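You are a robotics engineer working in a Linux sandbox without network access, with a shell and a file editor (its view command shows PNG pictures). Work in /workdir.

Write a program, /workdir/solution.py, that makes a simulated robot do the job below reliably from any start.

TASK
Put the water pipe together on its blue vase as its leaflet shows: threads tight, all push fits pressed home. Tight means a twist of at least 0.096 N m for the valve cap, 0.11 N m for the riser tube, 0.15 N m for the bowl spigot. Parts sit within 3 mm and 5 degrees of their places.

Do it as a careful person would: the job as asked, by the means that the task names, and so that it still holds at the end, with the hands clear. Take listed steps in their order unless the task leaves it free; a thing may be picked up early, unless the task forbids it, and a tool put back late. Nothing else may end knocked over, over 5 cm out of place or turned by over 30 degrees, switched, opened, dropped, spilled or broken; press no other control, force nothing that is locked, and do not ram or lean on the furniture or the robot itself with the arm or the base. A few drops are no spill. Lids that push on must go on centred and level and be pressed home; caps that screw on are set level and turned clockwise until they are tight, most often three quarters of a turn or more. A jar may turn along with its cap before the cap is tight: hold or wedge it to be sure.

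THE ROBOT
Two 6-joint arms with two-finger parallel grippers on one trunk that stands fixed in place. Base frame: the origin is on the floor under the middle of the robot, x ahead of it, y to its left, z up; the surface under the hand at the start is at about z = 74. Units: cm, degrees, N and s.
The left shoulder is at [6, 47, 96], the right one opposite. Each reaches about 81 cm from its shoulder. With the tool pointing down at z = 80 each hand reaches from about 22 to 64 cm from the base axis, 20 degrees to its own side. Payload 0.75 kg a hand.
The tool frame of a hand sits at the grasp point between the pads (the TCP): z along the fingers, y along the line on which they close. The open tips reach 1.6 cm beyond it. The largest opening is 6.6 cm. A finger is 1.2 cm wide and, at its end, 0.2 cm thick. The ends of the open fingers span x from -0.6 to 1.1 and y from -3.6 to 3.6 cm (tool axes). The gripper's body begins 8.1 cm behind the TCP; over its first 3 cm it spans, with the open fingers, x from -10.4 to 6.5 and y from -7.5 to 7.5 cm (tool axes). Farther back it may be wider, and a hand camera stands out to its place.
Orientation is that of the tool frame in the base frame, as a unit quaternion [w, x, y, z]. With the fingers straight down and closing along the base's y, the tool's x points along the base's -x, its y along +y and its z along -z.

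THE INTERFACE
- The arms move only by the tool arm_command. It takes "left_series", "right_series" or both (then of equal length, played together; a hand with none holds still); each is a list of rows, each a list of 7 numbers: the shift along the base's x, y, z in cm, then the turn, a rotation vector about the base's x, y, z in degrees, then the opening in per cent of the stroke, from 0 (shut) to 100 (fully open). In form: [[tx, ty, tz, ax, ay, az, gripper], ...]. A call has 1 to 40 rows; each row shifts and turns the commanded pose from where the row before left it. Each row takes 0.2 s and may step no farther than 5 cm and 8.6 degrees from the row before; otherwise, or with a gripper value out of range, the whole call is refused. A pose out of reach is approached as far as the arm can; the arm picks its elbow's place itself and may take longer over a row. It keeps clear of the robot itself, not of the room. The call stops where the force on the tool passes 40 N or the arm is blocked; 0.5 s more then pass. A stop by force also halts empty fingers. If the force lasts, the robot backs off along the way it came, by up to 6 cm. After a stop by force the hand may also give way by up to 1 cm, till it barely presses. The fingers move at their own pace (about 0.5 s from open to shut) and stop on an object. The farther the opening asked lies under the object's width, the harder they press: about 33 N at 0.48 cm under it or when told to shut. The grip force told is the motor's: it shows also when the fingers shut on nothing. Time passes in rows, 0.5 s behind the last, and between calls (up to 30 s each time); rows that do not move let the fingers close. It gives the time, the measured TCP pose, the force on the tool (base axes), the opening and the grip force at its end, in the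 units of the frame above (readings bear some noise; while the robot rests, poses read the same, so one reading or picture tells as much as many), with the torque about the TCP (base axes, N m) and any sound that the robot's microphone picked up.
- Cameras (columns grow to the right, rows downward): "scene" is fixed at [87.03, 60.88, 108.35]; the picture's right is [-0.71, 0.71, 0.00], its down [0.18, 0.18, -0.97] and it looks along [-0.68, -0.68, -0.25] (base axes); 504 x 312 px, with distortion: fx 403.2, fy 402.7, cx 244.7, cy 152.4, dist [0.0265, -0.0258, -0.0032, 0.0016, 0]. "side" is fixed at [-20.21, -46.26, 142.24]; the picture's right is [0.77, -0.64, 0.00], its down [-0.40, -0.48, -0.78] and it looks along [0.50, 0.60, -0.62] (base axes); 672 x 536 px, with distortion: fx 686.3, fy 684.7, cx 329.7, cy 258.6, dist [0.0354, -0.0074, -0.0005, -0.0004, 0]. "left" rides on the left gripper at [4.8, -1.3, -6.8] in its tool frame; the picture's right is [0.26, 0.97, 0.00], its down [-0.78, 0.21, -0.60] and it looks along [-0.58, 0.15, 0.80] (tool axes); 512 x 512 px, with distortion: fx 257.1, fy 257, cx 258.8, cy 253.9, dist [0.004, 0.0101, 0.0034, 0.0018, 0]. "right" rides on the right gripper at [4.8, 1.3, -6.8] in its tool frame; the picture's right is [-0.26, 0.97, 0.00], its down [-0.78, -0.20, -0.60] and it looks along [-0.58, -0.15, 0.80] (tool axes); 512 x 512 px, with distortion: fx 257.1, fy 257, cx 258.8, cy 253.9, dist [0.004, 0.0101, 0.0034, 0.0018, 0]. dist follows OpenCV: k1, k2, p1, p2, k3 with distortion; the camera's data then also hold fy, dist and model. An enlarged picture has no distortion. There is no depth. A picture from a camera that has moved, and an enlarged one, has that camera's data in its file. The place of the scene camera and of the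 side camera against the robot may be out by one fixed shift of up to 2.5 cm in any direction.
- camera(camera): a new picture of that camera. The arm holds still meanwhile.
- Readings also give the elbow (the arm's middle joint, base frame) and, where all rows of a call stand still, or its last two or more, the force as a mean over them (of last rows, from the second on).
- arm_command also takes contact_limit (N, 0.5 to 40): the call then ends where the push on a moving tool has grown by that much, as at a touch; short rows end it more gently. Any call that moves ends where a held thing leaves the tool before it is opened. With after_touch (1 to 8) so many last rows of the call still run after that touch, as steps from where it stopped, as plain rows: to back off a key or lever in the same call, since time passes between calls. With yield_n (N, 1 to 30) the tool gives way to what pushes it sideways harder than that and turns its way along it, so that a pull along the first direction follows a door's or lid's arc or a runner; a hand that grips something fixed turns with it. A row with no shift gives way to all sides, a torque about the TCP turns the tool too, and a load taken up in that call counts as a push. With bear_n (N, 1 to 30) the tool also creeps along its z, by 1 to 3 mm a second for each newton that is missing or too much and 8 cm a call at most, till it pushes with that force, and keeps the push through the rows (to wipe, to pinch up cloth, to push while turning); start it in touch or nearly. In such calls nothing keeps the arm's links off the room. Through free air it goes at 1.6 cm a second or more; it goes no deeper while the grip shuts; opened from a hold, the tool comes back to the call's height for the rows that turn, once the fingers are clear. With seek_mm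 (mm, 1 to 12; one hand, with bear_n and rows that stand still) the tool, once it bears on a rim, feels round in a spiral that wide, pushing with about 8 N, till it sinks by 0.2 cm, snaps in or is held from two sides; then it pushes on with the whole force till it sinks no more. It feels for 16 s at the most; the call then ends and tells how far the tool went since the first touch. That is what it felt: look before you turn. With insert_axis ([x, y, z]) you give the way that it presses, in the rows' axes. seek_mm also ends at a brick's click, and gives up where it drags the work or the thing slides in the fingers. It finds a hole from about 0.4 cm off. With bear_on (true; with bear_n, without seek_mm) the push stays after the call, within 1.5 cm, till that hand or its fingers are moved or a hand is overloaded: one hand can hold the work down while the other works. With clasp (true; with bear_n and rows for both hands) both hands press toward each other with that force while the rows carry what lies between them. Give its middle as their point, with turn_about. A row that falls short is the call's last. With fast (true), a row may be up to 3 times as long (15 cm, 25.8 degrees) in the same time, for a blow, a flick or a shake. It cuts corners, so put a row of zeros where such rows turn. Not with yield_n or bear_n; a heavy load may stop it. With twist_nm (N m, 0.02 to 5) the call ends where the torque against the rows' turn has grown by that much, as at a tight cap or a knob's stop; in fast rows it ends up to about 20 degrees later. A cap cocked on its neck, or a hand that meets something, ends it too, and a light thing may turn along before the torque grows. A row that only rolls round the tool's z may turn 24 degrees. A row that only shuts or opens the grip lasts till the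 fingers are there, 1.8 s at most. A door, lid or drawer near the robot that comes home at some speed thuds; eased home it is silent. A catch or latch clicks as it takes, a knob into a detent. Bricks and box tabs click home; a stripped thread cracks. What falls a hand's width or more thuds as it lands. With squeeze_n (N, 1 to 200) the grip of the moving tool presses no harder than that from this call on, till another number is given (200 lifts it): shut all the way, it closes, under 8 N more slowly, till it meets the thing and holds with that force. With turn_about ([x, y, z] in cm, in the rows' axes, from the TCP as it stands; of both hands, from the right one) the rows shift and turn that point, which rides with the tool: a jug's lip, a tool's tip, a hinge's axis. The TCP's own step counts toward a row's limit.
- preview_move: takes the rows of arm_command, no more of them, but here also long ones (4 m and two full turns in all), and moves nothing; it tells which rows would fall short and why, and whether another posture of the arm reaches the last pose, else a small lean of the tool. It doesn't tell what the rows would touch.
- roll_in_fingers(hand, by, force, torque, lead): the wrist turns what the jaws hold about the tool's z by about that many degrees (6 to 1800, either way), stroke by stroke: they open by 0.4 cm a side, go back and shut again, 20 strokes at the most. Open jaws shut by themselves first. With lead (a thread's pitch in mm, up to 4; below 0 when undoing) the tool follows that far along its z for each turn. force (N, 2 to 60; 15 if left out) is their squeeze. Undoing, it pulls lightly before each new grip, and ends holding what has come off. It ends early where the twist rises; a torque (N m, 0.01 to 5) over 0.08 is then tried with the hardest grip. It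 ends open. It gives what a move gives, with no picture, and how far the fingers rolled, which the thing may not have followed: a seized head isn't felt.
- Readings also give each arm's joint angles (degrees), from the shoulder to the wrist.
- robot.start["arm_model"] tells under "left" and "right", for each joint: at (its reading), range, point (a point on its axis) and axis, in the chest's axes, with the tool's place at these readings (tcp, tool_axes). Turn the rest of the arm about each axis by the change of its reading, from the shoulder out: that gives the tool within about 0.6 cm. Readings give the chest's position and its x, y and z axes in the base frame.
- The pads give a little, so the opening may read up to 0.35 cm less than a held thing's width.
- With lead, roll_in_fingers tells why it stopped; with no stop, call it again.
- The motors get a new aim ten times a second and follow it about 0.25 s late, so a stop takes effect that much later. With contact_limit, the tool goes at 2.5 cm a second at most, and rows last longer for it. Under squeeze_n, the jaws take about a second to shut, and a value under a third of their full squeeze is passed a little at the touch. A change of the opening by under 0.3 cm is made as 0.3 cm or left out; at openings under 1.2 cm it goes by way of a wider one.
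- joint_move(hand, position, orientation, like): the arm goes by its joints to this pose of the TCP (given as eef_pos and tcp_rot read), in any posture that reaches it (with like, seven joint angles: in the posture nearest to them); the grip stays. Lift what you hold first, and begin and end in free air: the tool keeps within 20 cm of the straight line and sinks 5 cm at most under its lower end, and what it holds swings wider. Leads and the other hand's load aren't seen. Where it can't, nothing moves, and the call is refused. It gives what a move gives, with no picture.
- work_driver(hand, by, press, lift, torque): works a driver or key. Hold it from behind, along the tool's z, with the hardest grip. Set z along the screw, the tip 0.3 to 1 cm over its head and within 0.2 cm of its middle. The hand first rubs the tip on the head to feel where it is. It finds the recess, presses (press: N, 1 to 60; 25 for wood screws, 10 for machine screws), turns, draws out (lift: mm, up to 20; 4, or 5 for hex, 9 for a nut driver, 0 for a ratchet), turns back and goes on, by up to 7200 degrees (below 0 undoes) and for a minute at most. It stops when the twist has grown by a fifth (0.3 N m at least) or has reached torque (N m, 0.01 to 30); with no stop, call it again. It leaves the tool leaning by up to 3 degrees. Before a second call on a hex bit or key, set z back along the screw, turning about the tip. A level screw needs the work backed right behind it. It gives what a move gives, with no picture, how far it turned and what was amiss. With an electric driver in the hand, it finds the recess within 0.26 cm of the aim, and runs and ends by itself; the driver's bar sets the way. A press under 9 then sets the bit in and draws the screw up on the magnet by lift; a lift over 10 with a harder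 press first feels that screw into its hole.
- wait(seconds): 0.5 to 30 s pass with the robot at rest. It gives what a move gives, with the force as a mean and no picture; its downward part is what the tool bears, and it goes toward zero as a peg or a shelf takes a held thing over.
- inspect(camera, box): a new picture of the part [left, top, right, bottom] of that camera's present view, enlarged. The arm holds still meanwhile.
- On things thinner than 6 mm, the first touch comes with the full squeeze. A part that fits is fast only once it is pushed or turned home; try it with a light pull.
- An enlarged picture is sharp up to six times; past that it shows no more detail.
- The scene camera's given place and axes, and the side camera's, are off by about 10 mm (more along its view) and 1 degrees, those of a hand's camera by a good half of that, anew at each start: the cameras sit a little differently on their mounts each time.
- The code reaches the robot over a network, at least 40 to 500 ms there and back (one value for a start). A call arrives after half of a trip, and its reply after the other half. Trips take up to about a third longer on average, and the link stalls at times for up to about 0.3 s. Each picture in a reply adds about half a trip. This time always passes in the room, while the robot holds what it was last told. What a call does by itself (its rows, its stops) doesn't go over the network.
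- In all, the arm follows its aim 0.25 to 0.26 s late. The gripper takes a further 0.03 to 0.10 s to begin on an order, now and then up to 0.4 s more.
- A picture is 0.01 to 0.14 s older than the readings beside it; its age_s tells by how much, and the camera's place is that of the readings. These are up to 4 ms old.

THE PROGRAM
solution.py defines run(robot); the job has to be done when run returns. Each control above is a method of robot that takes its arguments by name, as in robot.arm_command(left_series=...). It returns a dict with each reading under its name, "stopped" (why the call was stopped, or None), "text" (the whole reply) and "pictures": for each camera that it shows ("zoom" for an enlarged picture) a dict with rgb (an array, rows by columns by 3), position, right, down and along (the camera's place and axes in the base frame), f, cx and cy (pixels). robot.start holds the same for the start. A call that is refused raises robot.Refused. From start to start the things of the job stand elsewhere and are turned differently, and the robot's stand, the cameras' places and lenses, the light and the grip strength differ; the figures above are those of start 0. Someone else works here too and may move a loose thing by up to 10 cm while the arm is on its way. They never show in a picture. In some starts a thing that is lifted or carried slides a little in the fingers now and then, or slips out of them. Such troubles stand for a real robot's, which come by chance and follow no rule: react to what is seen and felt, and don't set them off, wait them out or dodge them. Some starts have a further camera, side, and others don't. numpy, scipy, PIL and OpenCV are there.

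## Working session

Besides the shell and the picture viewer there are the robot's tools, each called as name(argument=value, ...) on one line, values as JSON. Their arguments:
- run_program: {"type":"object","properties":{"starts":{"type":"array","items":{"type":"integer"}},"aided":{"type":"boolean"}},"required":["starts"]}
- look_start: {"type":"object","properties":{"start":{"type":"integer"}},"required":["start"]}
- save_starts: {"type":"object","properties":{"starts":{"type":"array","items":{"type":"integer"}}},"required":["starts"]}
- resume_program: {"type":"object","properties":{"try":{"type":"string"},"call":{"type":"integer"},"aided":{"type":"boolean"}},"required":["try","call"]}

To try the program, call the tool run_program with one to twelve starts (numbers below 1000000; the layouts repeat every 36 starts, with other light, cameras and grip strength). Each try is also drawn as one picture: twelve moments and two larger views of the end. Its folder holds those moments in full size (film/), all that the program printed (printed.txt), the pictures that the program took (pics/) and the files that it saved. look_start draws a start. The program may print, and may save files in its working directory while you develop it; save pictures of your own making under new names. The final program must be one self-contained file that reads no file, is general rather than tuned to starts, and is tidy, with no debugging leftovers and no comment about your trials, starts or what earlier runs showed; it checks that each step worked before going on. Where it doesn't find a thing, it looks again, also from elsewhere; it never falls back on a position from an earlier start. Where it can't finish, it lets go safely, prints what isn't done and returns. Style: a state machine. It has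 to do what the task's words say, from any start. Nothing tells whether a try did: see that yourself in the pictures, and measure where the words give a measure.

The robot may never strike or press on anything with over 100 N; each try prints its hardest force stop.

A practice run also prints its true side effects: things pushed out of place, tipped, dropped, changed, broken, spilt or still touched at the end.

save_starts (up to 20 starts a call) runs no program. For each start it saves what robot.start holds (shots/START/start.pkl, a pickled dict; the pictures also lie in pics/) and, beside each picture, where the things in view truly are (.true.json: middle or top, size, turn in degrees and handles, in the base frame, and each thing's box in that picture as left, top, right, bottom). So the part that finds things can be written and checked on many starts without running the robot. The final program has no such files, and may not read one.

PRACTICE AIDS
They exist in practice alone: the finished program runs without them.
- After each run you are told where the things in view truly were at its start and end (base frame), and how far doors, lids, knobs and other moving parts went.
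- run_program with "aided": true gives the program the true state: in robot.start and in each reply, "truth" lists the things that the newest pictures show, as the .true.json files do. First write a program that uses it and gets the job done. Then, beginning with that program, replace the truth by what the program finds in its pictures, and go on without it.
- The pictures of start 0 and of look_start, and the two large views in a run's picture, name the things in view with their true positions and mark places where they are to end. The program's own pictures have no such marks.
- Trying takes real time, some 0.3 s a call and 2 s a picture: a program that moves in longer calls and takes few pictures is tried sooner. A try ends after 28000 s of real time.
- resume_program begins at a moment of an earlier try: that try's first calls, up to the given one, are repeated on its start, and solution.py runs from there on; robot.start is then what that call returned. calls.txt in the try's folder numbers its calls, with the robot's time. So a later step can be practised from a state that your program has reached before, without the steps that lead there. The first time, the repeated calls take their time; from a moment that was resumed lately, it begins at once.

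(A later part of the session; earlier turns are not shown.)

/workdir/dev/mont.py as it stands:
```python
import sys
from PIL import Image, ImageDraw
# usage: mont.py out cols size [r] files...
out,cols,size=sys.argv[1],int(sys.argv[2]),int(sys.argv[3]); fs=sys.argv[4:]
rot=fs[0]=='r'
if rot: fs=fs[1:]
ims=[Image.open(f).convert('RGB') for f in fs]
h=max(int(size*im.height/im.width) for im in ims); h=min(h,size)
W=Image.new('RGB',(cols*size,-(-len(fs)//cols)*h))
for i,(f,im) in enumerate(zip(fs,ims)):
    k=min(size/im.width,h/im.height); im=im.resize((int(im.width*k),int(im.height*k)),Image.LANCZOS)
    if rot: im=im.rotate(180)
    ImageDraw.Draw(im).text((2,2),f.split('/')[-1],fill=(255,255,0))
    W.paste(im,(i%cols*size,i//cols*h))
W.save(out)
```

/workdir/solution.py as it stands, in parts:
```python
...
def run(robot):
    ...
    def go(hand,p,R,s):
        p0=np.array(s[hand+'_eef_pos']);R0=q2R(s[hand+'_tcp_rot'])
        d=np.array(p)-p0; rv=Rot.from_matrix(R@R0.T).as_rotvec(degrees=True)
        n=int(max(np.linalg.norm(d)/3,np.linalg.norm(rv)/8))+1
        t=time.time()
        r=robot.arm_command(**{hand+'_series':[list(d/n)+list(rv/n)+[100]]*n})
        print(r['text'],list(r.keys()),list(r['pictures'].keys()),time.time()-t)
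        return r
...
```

View /workdir/pics/m0.png

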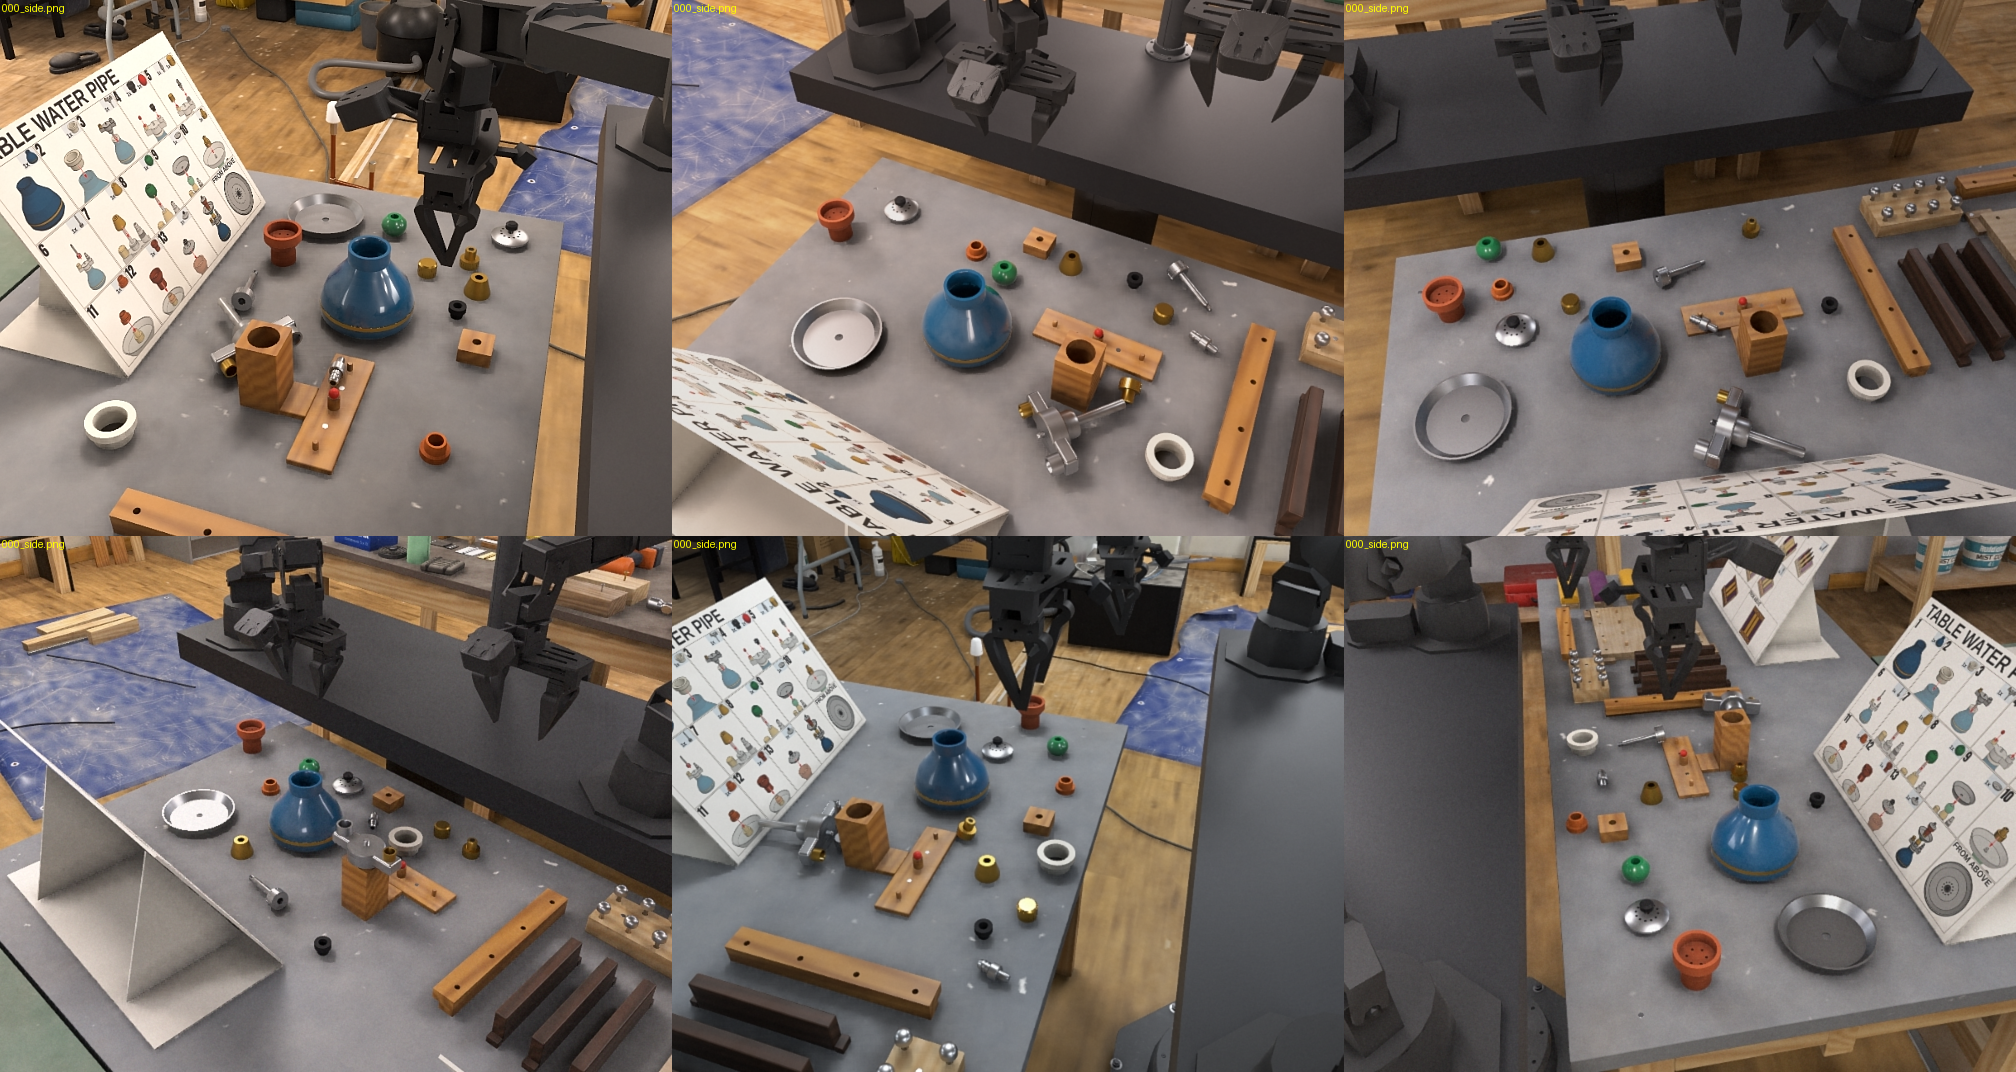

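save_starts(starts=[36,37,48,56,63,64,65,70,92,101,106,137,1000,1001,5002,90003,500000,500001,777777,999998])

```text
shots/36: start.pkl, pics/000_scene.true.json, pics/000_right.true.json, pics/000_left.true.json, pics/000_side.true.json
shots/37: start.pkl, pics/000_scene.true.json, pics/000_right.true.json, pics/000_left.true.json, pics/000_side.true.json
shots/48: start.pkl, pics/000_scene.true.json, pics/000_right.true.json, pics/000_left.true.json, pics/000_side.true.json
shots/56: start.pkl, pics/000_scene.true.json, pics/000_right.true.json, pics/000_left.true.json, pics/000_side.true.json
shots/63: start.pkl, pics/000_scene.true.json, pics/000_right.true.json, pics/000_left.true.json, pics/000_side.true.json
shots/64: start.pkl, pics/000_scene.true.json, pics/000_right.true.json, pics/000_left.true.json, pics/000_side.true.json
shots/65: start.pkl, pics/000_scene.true.json, pics/000_right.true.json, pics/000_left.true.json, pics/000_side.true.json
shots/70: start.pkl, pics/000_scene.true.json, pics/000_right.true.json, pics/000_left.true.json, pics/000_side.true.json
shots/92: start.pkl, pics/000_scene.true.json, pics/000_right.true.json, pics/000_left.true.json, pics/000_side.true.json
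shots/101: start.pkl, pics/000_scene.true.json, pics/000_right.true.json, pics/000_left.true.json, pics/000_side.true.json
shots/106: start.pkl, pics/000_scene.true.json, pics/000_right.true.json, pics/000_left.true.json, pics/000_side.true.json
shots/137: start.pkl, pics/000_scene.true.json, pics/000_right.true.json, pics/000_left.true.json, pics/000_side.true.json
shots/1000: start.pkl, pics/000_scene.true.json, pics/000_right.true.json, pics/000_left.true.json, pics/000_side.true.json
shots/1001: start.pkl, pics/000_scene.true.json, pics/000_right.true.json, pics/000_left.true.json, pics/000_side.true.json
shots/5002: start.pkl, pics/000_scene.true.json, pics/000_right.true.json, pics/000_left.true.json, pics/000_side.true.json
shots/90003: start.pkl, pics/000_scene.true.json, pics/000_right.true.json, pics/000_left.true.json, pics/000_side.true.json
shots/500000: start.pkl, pics/000_scene.true.json, pics/000_right.true.json, pics/000_left.true.json, pics/000_side.true.json
shots/500001: start.pkl, pics/000_scene.true.json, pics/000_right.true.json, pics/000_left.true.json, pics/000_side.true.json
shots/777777: start.pkl, pics/000_scene.true.json, pics/000_right.true.json, pics/000_left.true.json, pics/000_side.true.json
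shots/999998: start.pkl, pics/000_scene.true.json, pics/000_right.true.json, pics/000_left.true.json, pics/000_side.true.json
```

```bash
cd /workdir; cat > dev/shots.py <<'E'
import json,glob,pickle
def truth(s):
    d={}
    for f in glob.glob(f'/workdir/shots/{s}/pics/*.true.json'):
        for t in json.load(open(f))['things']: d[t['name']]=t
    return d
def start(s): return pickle.load(open(f'/workdir/shots/{s}/start.pkl','rb'))
E
cd dev; python3 - <<'E'
from shots import *
import numpy as np
for s in [36, 37, 48, 56, 63, 64, 65, 70, 92, 101, 106, 137, 1000, 1001, 5002, 90003, 500000, 500001, 777777, 999998]:
    a,b=truth(s),truth(s%36)
    D=np.array([np.subtract(a[n]['centre'],b[n]['centre']).tolist()+[a[n]['yaw']-b[n]['yaw'],a[n]['tilt']-b[n]['tilt']] for n in a if n in b and n!='dome stud'])
    st=start(s);P=st['pictures']
    print(s,s%36,np.abs(D).max(0).round(1),list(P),P['scene']['position'],P['left']['f'],P['left']['cx'],P['left']['dist'],st['left_eef_pos'],start(s%36)['left_eef_pos'])
E
```

```text
36 0 [0. 0. 0. 0. 0.] ['scene', 'right', 'left', 'side'] [ 12.05 -73.37 126.31] 257.1 258.8 [0.004  0.0101 0.0034 0.0018 0.    ] [34.54, 23.66, 107.33] [26.23, 12.44, 108.78]
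37 1 [0. 0. 0. 0. 0.] ['scene', 'right', 'left', 'side'] [ 24.72  79.33 118.94] 257.1 258.8 [0.004  0.0101 0.0034 0.0018 0.    ] [31.25, 16.65, 109.41] [34.74, 23.28, 104.06]
48 12 [0.1 0.1 0.  0.  0. ] ['scene', 'right', 'left', 'side'] [ 26.19 -80.05 112.56] 257.1 258.8 [0.004  0.0101 0.0034 0.0018 0.    ] [27.13, 10.12, 106.83] [33.46, 11.17, 97.29]
56 20 [0. 0. 0. 0. 0.] ['scene', 'right', 'left', 'side'] [ 14.49  68.96 118.53] 257.1 258.8 [0.004  0.0101 0.0034 0.0018 0.    ] [34.51, 23.7, 108.44] [30.69, 17.65, 107.14]
63 27 [0. 0. 0. 0. 0.] ['scene', 'right', 'left', 'side'] [ 19.87  73.25 116.2 ] 257.1 258.8 [0.004  0.0101 0.0034 0.0018 0.    ] [35.91, 21.32, 100.99] [31.54, 16.04, 106.43]
64 28 [0. 0. 0. 0. 0.] ['scene', 'right', 'left', 'side'] [ 19.31 -69.42 111.41] 257.1 258.8 [0.004  0.0101 0.0034 0.0018 0.    ] [38.77, 43.47, 101.37] [30.63, 36.49, 102.07]
65 29 [0. 0. 0. 0. 0.] ['scene', 'right', 'left', 'side'] [ 23.02 -71.39 122.02] 257.1 258.8 [0.004  0.0101 0.0034 0.0018 0.    ] [41.31, 27.31, 101.54] [36.58, 26.0, 108.56]
70 34 [0. 0. 0. 0. 0.] ['scene', 'right', 'left', 'side'] [ 18.54 -88.97 117.69] 257.1 258.8 [0.004  0.0101 0.0034 0.0018 0.    ] [34.86, 5.52, 100.35] [28.0, 7.43, 106.23]
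92 20 [0. 0. 0. 0. 0.] ['scene', 'right', 'left', 'side'] [ 23.89  73.   112.19] 257.1 258.8 [0.004  0.0101 0.0034 0.0018 0.    ] [37.23, 18.89, 99.96] [30.69, 17.65, 107.14]
101 29 [0.  0.1 0.  0.  0. ] ['scene', 'right', 'left', 'side'] [ 25.02 -72.12 121.55] 257.1 258.8 [0.004  0.0101 0.0034 0.0018 0.    ] [37.51, 23.68, 100.11] [36.58, 26.0, 108.56]
106 34 [0. 0. 0. 1. 0.] ['scene', 'right', 'left', 'side'] [ 23.26 -91.41 111.26] 257.1 258.8 [0.004  0.0101 0.0034 0.0018 0.    ] [33.99, 9.52, 97.4] [28.0, 7.43, 106.23]
137 29 [0. 0. 0. 0. 0.] ['scene', 'right', 'left', 'side'] [ 34.89 -74.38 120.62] 257.1 258.8 [0.004  0.0101 0.0034 0.0018 0.    ] [31.29, 16.55, 108.32] [36.58, 26.0, 108.56]
1000 28 [0. 0. 0. 0. 0.] ['scene', 'right', 'left', 'side'] [ 21.54  77.09 122.85] 257.1 258.8 [0.004  0.0101 0.0034 0.0018 0.    ] [37.46, 29.82, 108.7] [30.63, 36.49, 102.07]
1001 29 [0. 0. 0. 0. 0.] ['scene', 'right', 'left', 'side'] [ 32.79 -76.61 111.74] 257.1 258.8 [0.004  0.0101 0.0034 0.0018 0.    ] [34.46, 23.76, 109.59] [36.58, 26.0, 108.56]
5002 34 [0. 0. 0. 1. 0.] ['scene', 'right', 'left', 'side'] [ 24.75 -89.89 117.85] 257.1 258.8 [0.004  0.0101 0.0034 0.0018 0.    ] [33.66, 10.72, 97.4] [28.0, 7.43, 106.23]
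90003 3 [0. 0. 0. 0. 0.] ['scene', 'right', 'left', 'side'] [ 11.44  63.1  127.49] 257.1 258.8 [0.004  0.0101 0.0034 0.0018 0.    ] [34.85, 5.21, 97.27] [34.57, 6.77, 97.28]
500000 32 [0.  0.1 0.  1.  0. ] ['scene', 'right', 'left', 'side'] [  20.93 -103.44  131.95] 257.1 258.8 [0.004  0.0101 0.0034 0.0018 0.    ] [30.89, 17.37, 109.78] [36.04, 21.14, 104.8]
500001 33 [0.1 0.1 0.  1.  0. ] ['scene', 'right', 'left', 'side'] [ 20.94  78.58 118.79] 257.1 258.8 [0.004  0.0101 0.0034 0.0018 0.    ] [31.59, 15.96, 105.59] [30.96, 17.16, 105.35]
777777 33 [0. 0. 0. 0. 0.] ['scene', 'right', 'left', 'side'] [ 17.41  74.7  126.94] 257.1 258.8 [0.004  0.0101 0.0034 0.0018 0.    ] [32.63, 13.58, 104.74] [30.96, 17.16, 105.35]
999998 26 [0. 0. 0. 0. 0.] ['scene', 'right', 'left', 'side'] [ 66.81 -72.89 106.7 ] 257.1 258.8 [0.004  0.0101 0.0034 0.0018 0.    ] [25.87, 13.04, 109.74] [32.16, 14.63, 103.05]
```

```bash
cd /workdir
cat > solution.py <<'E'
import numpy as np, time, os, pickle
from scipy.spatial.transform import Rotation as Rot
def q2R(q): return Rot.from_quat([q[1],q[2],q[3],q[0]]).as_matrix()
DOWN=np.diag([-1.,1,-1])
def run(robot):
    L=open('log.txt','w')
    def log(*a): print(*a,file=L,flush=True)
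    s=robot.start
    T={t['name']:t for t in s['truth']}
    cmd={h:(np.array(s[h+'_eef_pos']),q2R(s[h+'_tcp_rot'])) for h in('left','right')}
    def go(hand,p,R,g=100):
        p0,R0=cmd[hand]
        d=np.array(p)-p0; rv=Rot.from_matrix(R@R0.T).as_rotvec(degrees=True)
        n=int(max(np.linalg.norm(d)/3,np.linalg.norm(rv)/8))+1
        r=robot.arm_command(**{hand+'_series':[list(d/n)+list(rv/n)+[g]]*n})
        cmd[hand]=(np.array(p,float),R)
        log(r['time'],hand,np.round(p,2),'err',np.round(r[hand+'_eef_pos']-np.array(p),2),Rot.from_matrix(q2R(r[hand+'_tcp_rot'])@R.T).as_rotvec(degrees=True).round(2),r[hand+'_force'],r['stopped'],[k for k in r if 'reach' in k])
        return r
    def RR(az,tilt): return Rot.from_euler('z',az,degrees=True).as_matrix()@Rot.from_euler('y',-tilt,degrees=True).as_matrix()@DOWN
    D=[]
    def shoot(hand,maxd=33):
        for i in range(3):
            r=robot.wait(seconds=2); log('  wait',r[hand+'_eef_pos'],r[hand+'_force'])
        r=robot.camera(camera=hand);P=r['pictures'][hand]; V={'full':P,'hand':hand}
        for n,t in T.items():
            d=np.array(t['centre'])-P['position'];z=d@P['along']
            if z<3 or np.linalg.norm(d)>maxd or 'leaf' in n: continue
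            u=P['f']*(d@P['right'])/z+P['cx'];v=P['f']*(d@P['down'])/z+P['cy']
            h=max(43,(max(t['size'])*.65+2)*P['f']/z)
            if 30<u<482 and 30<v<(260 if abs(u-256)<80 else 200):
                u=np.clip(u,h,511-h);v=np.clip(v,h,511-h)
                V[n]=robot.inspect(camera=hand,box=[int(u-h),int(v-h),int(u-h)+int(2*h),int(v-h)+int(2*h)])['pictures']['zoom']
        D.append(V)
    go('right',[36,-17,93],RR(10,0)); shoot('right')
    go('right',[28,-25,88],RR(45,15)); shoot('right',42)
    go('right',[40,-2,96],RR(30,0)); shoot('right')
    p=np.array([36,-12,96.]);R=RR(45,0)
    go('right',p,R)
    for ax in range(3):
        for st in [.1]*6+[-.1]*10+[.1]*4:
            p=p+np.eye(3)[ax]*st; go('right',p,R)
    go('right',[25,-35,105],RR(30,0))
    go('left',[33,17,93],RR(-20,0)); shoot('left')
    go('left',[54,24,94],RR(-20,0)); shoot('left')
    go('left',[44,32,88],RR(-50,15)); shoot('left',42)
    go('left',[28,20,88],RR(-70,15)); shoot('left',42)
    pickle.dump(D,open('views.pkl','wb'))
E
```

```text
(no output)
```

run_program(starts=[0,4], aided=true)

```text
start 0: the program ran to its end; ended at 150 s after 117 calls; force stops 0; side effects: none; picture: runs/007_start0/film.png
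truly, at the start (base frame, cm): water pipe vase middle [49.4, 4.5, 79.2], turned 179.0 degrees; valve ball middle [38.5, 20.5, 76.8], turned -90.0 degrees; brass collar middle [50.8, 15.8, 75.3], turned -3.0 degrees; green stem bead middle [22.6, -15.4, 75.5], turned 27.0 degrees; coal dish middle [48.0, -20.4, 74.8], turned -86.0 degrees; coal lid middle [27.4, -26.0, 75.6], turned 111.0 degrees; large white seal middle [23.0, 21.6, 75.2], turned 116.0 degrees; water pipe hub middle [34.6, 3.4, 76.6], turned 83.0 degrees; valve cap middle [25.0, 13.7, 75.0], turned 55.0 degrees; small black seal middle [53.9, 22.8, 74.9], turned -12.0 degrees; hose spigot middle [26.8, 2.8, 74.9], turned 163.0 degrees; riser tube middle [46.7, 30.1, 75.0], turned 163.0 degrees; bowl spigot middle [35.3, -6.7, 75.4], turned -5.0 degrees; orange bowl seal middle [28.2, -7.3, 75.0], turned 17.0 degrees; clay pipe head middle [30.3, -16.6, 76.6], turned -99.0 degrees; water pipe leaflet middle [68.0, 2.5, 87.3], turned -93.0 degrees
truly, at the end (base frame, cm): water pipe vase middle [49.4, 4.5, 79.2], turned 179.0 degrees; valve ball middle [38.5, 20.5, 76.8], turned -90.0 degrees; brass collar middle [50.8, 15.8, 75.3], turned -3.0 degrees; green stem bead middle [22.6, -15.4, 75.5], turned 27.0 degrees; coal dish middle [48.0, -20.4, 74.8], turned -86.0 degrees; coal lid middle [27.4, -26.0, 75.6], turned 111.0 degrees; large white seal middle [23.0, 21.6, 75.2], turned 116.0 degrees; water pipe hub middle [34.6, 3.4, 76.6], turned 83.0 degrees; valve cap middle [25.0, 13.7, 75.0], turned 55.0 degrees; small black seal middle [53.9, 22.8, 74.9], turned -12.0 degrees; hose spigot middle [26.8, 2.8, 74.9], turned 163.0 degrees; riser tube middle [46.7, 30.1, 75.0], turned 163.0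 degrees; bowl spigot middle [35.3, -6.7, 75.4], turned -5.0 degrees; orange bowl seal middle [28.2, -7.3, 75.0], turned 17.0 degrees; clay pipe head middle [30.3, -16.6, 76.6], turned -99.0 degrees; oak cap rail middle [40.5, 39.9, 75.3], turned 0.0 degrees

start 4: the program crashed; ended at 138 s after 113 calls; force stops 0; side effects: none; picture: runs/007_start4/film.png
truly, at the start (base frame, cm): water pipe vase middle [50.0, -3.3, 79.2], turned 92.0 degrees; valve ball middle [43.5, 15.5, 76.8], turned -90.0 degrees; brass collar middle [35.3, -2.1, 75.3], turned 170.0 degrees; green stem bead middle [27.8, -14.2, 75.5], turned 63.0 degrees; coal dish middle [53.2, -18.2, 74.8], turned -79.0 degrees; coal lid middle [39.5, -18.2, 75.6], turned 166.0 degrees; large white seal middle [32.1, 8.3, 75.2], turned -100.0 degrees; water pipe hub middle [39.3, 23.6, 76.6], turned -172.0 degrees; valve cap middle [28.3, 20.2, 75.0], turned 156.0 degrees; small black seal middle [35.9, -9.5, 74.9], turned -125.0 degrees; hose spigot middle [50.7, 9.1, 74.9], turned 18.0 degrees; riser tube middle [59.3, 5.6, 75.0], turned 142.0 degrees; bowl spigot middle [61.8, -5.3, 75.4], turned 65.0 degrees; orange bowl seal middle [45.7, -29.5, 75.0], turned -173.0 degrees; clay pipe head middle [37.2, -28.3, 76.6], turned 158.0 degrees; oak cap rail middle [45.5, 34.9, 75.3], turned 0.0 degrees
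truly, at the end (base frame, cm): water pipe vase middle [50.0, -3.3, 79.2], turned 92.0 degrees; valve ball middle [43.5, 15.5, 76.8], turned -90.0 degrees; brass collar middle [35.3, -2.1, 75.3], turned 170.0 degrees; green stem bead middle [27.8, -14.2, 75.5], turned 63.0 degrees; coal dish middle [53.2, -18.2, 74.8], turned -79.0 degrees; coal lid middle [39.5, -18.2, 75.6], turned 166.0 degrees; large white seal middle [32.1, 8.3, 75.2], turned -100.0 degrees; water pipe hub middle [39.3, 23.6, 76.6], turned -172.0 degrees; valve cap middle [28.3, 20.2, 75.0], turned 156.0 degrees; small black seal middle [35.9, -9.5, 74.9], turned -125.0 degrees; hose spigot middle [50.7, 9.1, 74.9], turned 18.0 degrees; riser tube middle [59.3, 5.6, 75.0], turned 142.0 degrees; bowl spigot middle [61.8, -5.3, 75.4], turned 65.0 degrees; orange bowl seal middle [45.7, -29.5, 75.0], turned -173.0 degrees; clay pipe head middle [37.2, -28.3, 76.6], turned 158.0 degrees; oak cap rail middle [45.5, 34.9, 75.3], turned 0.0 degrees
Traceback (most recent call last):
  File "solution.py", line 45, in run
    go('left',[44,32,88],RR(-50,15)); shoot('left',42)
                                      ~~~~~^^^^^^^^^^^
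  File "solution.py", line 32, in shoot
    V[n]=robot.inspect(camera=hand,box=[int(u-h),int(v-h),int(u-h)+int(2*h),int(v-h)+int(2*h)])['pictures']['zoom']
         ~~~~~~~~~~~~~^^^^^^^^^^^^^^^^^^^^^^^^^^^^^^^^^^^^^^^^^^^^^^^^^^^^^^^^^^^^^^^^^^^^^^^^^
Refused: -88 is not a number from 0 to 512
```

```bash
cd /workdir; ls -d runs/*; ls -la --time-style=full-iso runs/*6_start0 runs/*_start4 | grep -v film; cat runs/*_start4/log.txt
```

```text
runs/003_start1
runs/004_start0
runs/005_start0
runs/007_start0
runs/007_start4
runs/007_start4:
total 1440
drwxr-xr-x 4 agent agent    4096 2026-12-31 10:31:28.700872039 +0000 .
drwxr-xr-x 7 agent agent    4096 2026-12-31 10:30:16.576868591 +0000 ..
-rw-r--r-- 1 agent agent    2250 1970-01-01 00:00:00.000000000 +0000 calls.txt
-rw-r--r-- 1 agent agent    7584 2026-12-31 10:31:22.046235734 +0000 log.txt
drwxr-xr-x 2 agent agent    4096 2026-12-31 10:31:23.267089843 +0000 pics
-rw-r--r-- 1 agent agent     888 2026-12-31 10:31:23.300871781 +0000 printed.txt
-rw-r--r-- 1 agent agent    2537 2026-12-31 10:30:16.585578940 +0000 solution.py
1.3 right [ 36 -17  93] err [ 0.15 -0.13  0.19] [ 0.25 -0.21 -0.71] [-1.3, -2.2, 0.6] None []
  wait [36.18, -17.08, 93.08] [-1.3, -2.0, 0.5]
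  wait [36.19, -17.04, 93.06] [-0.7, -0.3, 1.0]
  wait [36.18, -17.03, 93.04] [0.1, -2.0, 1.7]
13.8 right [ 28 -25  88] err [-0.12  0.12  0.33] [0.36 0.82 0.43] [3.4, 3.7, -1.2] None []
  wait [27.86, -24.92, 88.34] [1.6, 3.3, -1.1]
  wait [27.86, -24.95, 88.34] [1.9, 3.5, -1.7]
  wait [27.86, -24.98, 88.34] [1.8, 2.5, -0.8]
27.4 right [40 -2 96] err [ 0.77 -1.38 -1.32] [-1.73  0.72 -0.34] [-9.2, -19.2, -6.9] None []
  wait [40.87, -3.27, 94.75] [-6.4, -14.8, -6.3]
  wait [40.88, -3.25, 94.77] [-5.6, -13.4, -5.4]
  wait [40.89, -3.23, 94.79] [-4.5, -12.5, -5.0]
40.0 right [ 36. -12.  96.] err [-0.04  0.36 -0.9 ] [-0.33  1.1  -0.33] [5.5, 7.9, 0.9] None []
41.0 right [ 36.1 -12.   96. ] err [-0.15  0.22 -0.98] [-0.38  1.21 -0.18] [3.0, 4.9, -1.0] None []
42.0 right [ 36.2 -12.   96. ] err [-0.19  0.09 -0.98] [-0.42  1.31 -0.18] [0.6, 3.2, -0.8] None []
42.9 right [ 36.3 -12.   96. ] err [-0.31  0.01 -0.96] [-0.57  1.38 -0.08] [0.9, 0.1, -2.4] None []
43.9 right [ 36.4 -12.   96. ] err [-0.32 -0.06 -0.87] [-0.57  1.38 -0.18] [-2.3, -1.4, -3.2] None []
44.9 right [ 36.5 -12.   96. ] err [-0.41 -0.05 -0.84] [-0.57  1.38 -0.18] [-1.3, -2.2, -2.7] None []
45.9 right [ 36.6 -12.   96. ] err [-0.47 -0.03 -0.73] [-0.42  1.31 -0.08] [-3.4, -2.1, -3.0] None []
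46.9 right [ 36.5 -12.   96. ] err [-0.22 -0.01 -0.7 ] [-0.23  1.15 -0.08] [0.7, 2.2, -0.9] None []
47.9 right [ 36.4 -12.   96. ] err [-0.12 -0.01 -0.68] [-0.23  1.15 -0.08] [1.2, 1.5, -0.3] None []
48.9 right [ 36.3 -12.   96. ] err [-0.    0.01 -0.67] [-0.08  1.08 -0.08] [4.2, 4.7, 0.0] None []
49.9 right [ 36.2 -12.   96. ] err [ 0.11  0.03 -0.67] [-0.08  1.08 -0.08] [4.3, 4.9, 0.6] None []
50.9 right [ 36.1 -12.   96. ] err [ 0.2   0.02 -0.68] [-0.08  1.08 -0.08] [5.6, 6.3, 0.7] None []
51.9 right [ 36. -12.  96.] err [ 0.23 -0.04 -0.7 ] [-0.08  1.08 -0.08] [6.8, 6.2, 0.1] None []
52.9 right [ 35.9 -12.   96. ] err [ 0.28 -0.12 -0.71] [-0.23  1.15 -0.08] [6.3, 6.8, 0.6] None []
53.9 right [ 35.8 -12.   96. ] err [ 0.35 -0.15 -0.71] [-0.23  1.15 -0.08] [6.0, 6.4, -0.4] None []
54.9 right [ 35.7 -12.   96. ] err [ 0.37 -0.16 -0.71] [-0.23  1.15 -0.08] [5.8, 6.2, 0.5] None []
55.9 right [ 35.6 -12.   96. ] err [ 0.28 -0.13 -0.72] [-0.12  1.19 -0.08] [5.6, 6.9, 0.3] None []
56.9 right [ 35.7 -12.   96. ] err [ 0.15 -0.13 -0.72] [-0.12  1.19 -0.08] [2.7, 2.6, -2.4] None []
57.9 right [ 35.8 -12.   96. ] err [ 0.04 -0.14 -0.7 ] [-0.23  1.15 -0.08] [2.1, 0.6, -1.4] None []
58.9 right [ 35.9 -12.   96. ] err [-0.06 -0.14 -0.69] [-0.23  1.15 -0.08] [-0.2, -1.1, -2.0] None []
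59.9 right [ 36. -12.  96.] err [-0.15 -0.14 -0.68] [-0.12  1.19 -0.08] [-0.1, 0.8, -2.0] None []
60.8 right [ 36.  -11.9  96. ] err [-0.17 -0.27 -0.64] [-0.23  1.15 -0.08] [-2.0, -3.0, -3.1] None []
61.8 right [ 36.  -11.8  96. ] err [-0.16 -0.35 -0.6 ] [-0.23  1.15 -0.08] [-2.5, -2.6, -1.7] None []
62.8 right [ 36.  -11.7  96. ] err [-0.15 -0.39 -0.48] [-0.12  1.19 -0.08] [-3.3, -4.7, -2.0] None []
63.8 right [ 36.  -11.6  96. ] err [-0.04 -0.39 -0.3 ] [ 0.12  0.92 -0.08] [-4.3, -5.1, -2.3] None []
64.8 right [ 36.  -11.5  96. ] err [ 0.   -0.43 -0.14] [ 0.16  0.81 -0.08] [-4.8, -5.9, -2.6] None []
65.8 right [ 36.  -11.4  96. ] err [ 0.07 -0.44 -0.12] [ 0.2   0.7  -0.08] [-4.9, -6.1, -1.1] None []
66.8 right [ 36.  -11.5  96. ] err [ 0.07 -0.33 -0.11] [ 0.2   0.7  -0.08] [-4.8, -6.6, -2.2] None []
67.8 right [ 36.  -11.6  96. ] err [ 0.07 -0.22 -0.1 ] [ 0.2   0.7  -0.08] [-1.5, -1.6, 0.5] None []
68.8 right [ 36.  -11.7  96. ] err [ 0.09 -0.09 -0.1 ] [ 0.31  0.75 -0.08] [1.3, 3.0, 0.9] None []
69.8 right [ 36.  -11.8  96. ] err [ 0.08  0.   -0.12] [ 0.31  0.75 -0.08] [3.4, 3.7, 1.1] None []
70.8 right [ 36.  -11.9  96. ] err [ 0.03  0.04 -0.21] [ 0.16  0.81 -0.08] [4.1, 4.2, 1.0] None []
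71.8 right [ 36. -12.  96.] err [ 0.02  0.1  -0.35] [ 0.16  0.81 -0.08] [3.8, 4.6, 0.9] None []
72.8 right [ 36.  -12.1  96. ] err [-0.05  0.15 -0.44] [-0.03  0.98 -0.08] [4.5, 5.7, 0.6] None []
73.8 right [ 36.  -12.2  96. ] err [-0.05  0.19 -0.5 ] [-0.03  0.98 -0.08] [5.6, 6.1, 1.0] None []
74.8 right [ 36.  -12.3  96. ] err [-0.02  0.19 -0.66] [-0.08  1.08 -0.08] [4.1, 6.5, 0.5] None []
75.8 right [ 36.  -12.4  96. ] err [-0.08  0.15 -0.76] [-0.23  1.15  0.03] [4.8, 6.6, 0.5] None []
76.8 right [ 36.  -12.3  96. ] err [-0.08  0.03 -0.76] [-0.23  1.15  0.03] [3.1, 3.9, -0.8] None []
77.8 right [ 36.  -12.2  96. ] err [-0.08 -0.08 -0.75] [-0.12  1.19 -0.08] [3.0, 3.0, -0.1] None []
78.8 right [ 36.  -12.1  96. ] err [-0.14 -0.2  -0.72] [-0.27  1.25 -0.08] [-1.3, -0.6, -2.5] None []
79.8 right [ 36. -12.  96.] err [-0.14 -0.3  -0.7 ] [-0.23  1.15 -0.08] [-0.7, -2.2, -1.5] None []
80.7 right [ 36.  -12.   96.1] err [-0.13 -0.28 -0.78] [-0.23  1.15 -0.08] [-3.1, -3.6, -1.6] None []
81.7 right [ 36.  -12.   96.2] err [-0.13 -0.31 -0.77] [-0.27  1.25  0.03] [-2.7, -1.9, -2.6] None []
82.7 right [ 36.  -12.   96.3] err [-0.12 -0.3  -0.84] [-0.27  1.25  0.03] [-2.0, -2.5, -3.3] None []
83.7 right [ 36.  -12.   96.4] err [-0.15 -0.31 -0.84] [-0.46  1.42  0.03] [-0.6, -1.8, -2.0] None []
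84.7 right [ 36.  -12.   96.5] err [-0.15 -0.31 -0.89] [-0.46  1.42  0.03] [-0.9, -2.4, -3.2] None []
85.7 right [ 36.  -12.   96.6] err [-0.1  -0.26 -0.76] [-0.31  1.36  0.03] [-1.8, -2.2, -2.6] None []
86.7 right [ 36.  -12.   96.5] err [-0.06 -0.21 -0.64] [-0.23  1.15 -0.08] [-0.9, -2.1, -0.5] None []
87.7 right [ 36.  -12.   96.4] err [-0.04 -0.2  -0.52] [-0.12  1.19 -0.08] [-2.1, -1.4, -0.2] None []
88.7 right [ 36.  -12.   96.3] err [-0.04 -0.18 -0.4 ] [-0.12  1.19 -0.08] [-2.0, -2.4, -2.9] None []
89.7 right [ 36.  -12.   96.2] err [ 0.04 -0.12 -0.32] [-0.03  0.98  0.03] [1.0, 0.8, 0.1] None []
90.7 right [ 36.  -12.   96.1] err [ 0.09 -0.07 -0.23] [0.16 0.81 0.03] [1.0, 0.7, 1.2] None []
91.7 right [ 36. -12.  96.] err [ 0.07 -0.02 -0.12] [0.31 0.75 0.03] [0.4, 0.5, 0.7] None []
92.7 right [ 36.  -12.   95.9] err [ 0.13  0.02 -0.01] [0.4  0.54 0.03] [2.4, 2.3, 1.4] None []
93.7 right [ 36.  -12.   95.8] err [ 0.07 -0.04 -0.14] [ 0.31  0.75 -0.08] [3.2, 2.9, 1.2] None []
94.7 right [ 36.  -12.   95.7] err [ 0.07 -0.03 -0.1 ] [ 0.35  0.64 -0.08] [3.1, 3.3, 1.5] None []
95.7 right [ 36.  -12.   95.6] err [ 0.07 -0.04 -0.02] [ 0.35  0.64 -0.08] [2.6, 2.2, 1.7] None []
96.6 right [ 36.  -12.   95.7] err [ 0.06 -0.04 -0.13] [ 0.35  0.64 -0.08] [3.5, 2.4, 1.4] None []
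97.6 right [ 36.  -12.   95.8] err [ 0.   -0.09 -0.24] [0.16 0.81 0.03] [0.4, 0.7, 0.6] None []
98.6 right [ 36.  -12.   95.9] err [-0.01 -0.1  -0.33] [0.16 0.81 0.03] [0.0, 1.4, -0.2] None []
99.6 right [ 36. -12.  96.] err [-0.05 -0.18 -0.42] [-0.03  0.98  0.03] [-1.8, -2.3, -1.4] None []
102.4 right [ 25 -35 105] err [0.25 0.31 0.68] [ 0.83 -0.01  0.27] [2.4, 1.8, 1.3] None []
104.2 left [33 17 93] err [-0.14 -0.31  0.09] [-0.09  0.83  0.19] [3.3, -4.7, -1.1] None []
  wait [32.78, 16.81, 93.1] [3.1, -3.9, 0.4]
  wait [32.77, 16.83, 93.11] [1.7, -3.3, -1.7]
  wait [32.77, 16.85, 93.12] [2.8, -2.8, -1.8]
117.6 left [54 24 94] err [-0.78  0.22  0.01] [-0.65  0.93  0.42] [-9.1, 4.0, -2.1] None []
  wait [53.29, 24.17, 94.05] [-8.5, 4.5, -1.2]
  wait [53.32, 24.16, 94.06] [-7.9, 4.0, -1.3]
  wait [53.34, 24.15, 94.06] [-6.9, 3.0, -0.1]
128.6 left [44 32 88] err [-0.41 -0.14  0.08] [-0.77  2.03 -0.35] [5.5, -2.5, -2.0] None []
  wait [43.47, 31.89, 88.09] [6.3, -2.3, -1.5]
  wait [43.44, 31.91, 88.09] [4.4, -1.5, -1.4]
  wait [43.43, 31.93, 88.1] [3.2, -1.8, -1.0]ls: cannot access 'runs/*6_start0': No such file or directory
```

```bash
cd /workdir; ls -la runs/007_start0 | head -20; python3 - <<'E'
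import pickle,numpy as np,cv2,os
if os.path.exists('runs/007_start0/views.pkl'):
    D=pickle.load(open('runs/007_start0/views.pkl','rb'))
    for V in D: print([k for k in V])
E
ls runs/007_start0/pics/*zoom.png | wc -l;  python3 dev/mont.py pics/m2.png 7 290 r $(ls runs/007_start0/pics/*zoom.png)
```

```text
total 22108
drwxr-xr-x 4 agent agent     4096 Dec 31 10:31 .
drwxr-xr-x 7 agent agent     4096 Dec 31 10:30 ..
-rw-r--r-- 1 agent agent     2349 Jan  1  1970 calls.txt
drwxr-xr-x 2 agent agent     4096 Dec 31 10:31 film
-rw-r--r-- 1 agent agent  1359464 Jan  1  1970 film.png
-rw-r--r-- 1 agent agent     7721 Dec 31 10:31 log.txt
drwxr-xr-x 2 agent agent     4096 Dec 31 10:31 pics
-rw-r--r-- 1 agent agent        0 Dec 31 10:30 printed.txt
-rw-r--r-- 1 agent agent     2537 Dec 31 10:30 solution.py
-rw-r--r-- 1 agent agent 21244626 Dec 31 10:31 views.pkl
['full', 'hand', 'coal dish', 'bowl spigot', 'clay pipe head']
['full', 'hand', 'green stem bead', 'coal lid', 'clay pipe head']
['full', 'hand', 'water pipe vase', 'water pipe hub', 'bowl spigot']
['full', 'hand', 'valve ball', 'water pipe hub', 'hose spigot']
['full', 'hand', 'brass collar', 'small black seal']
['full', 'hand', 'valve ball', 'brass collar', 'small black seal', 'riser tube']
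['full', 'hand', 'valve ball', 'valve cap']
20
```

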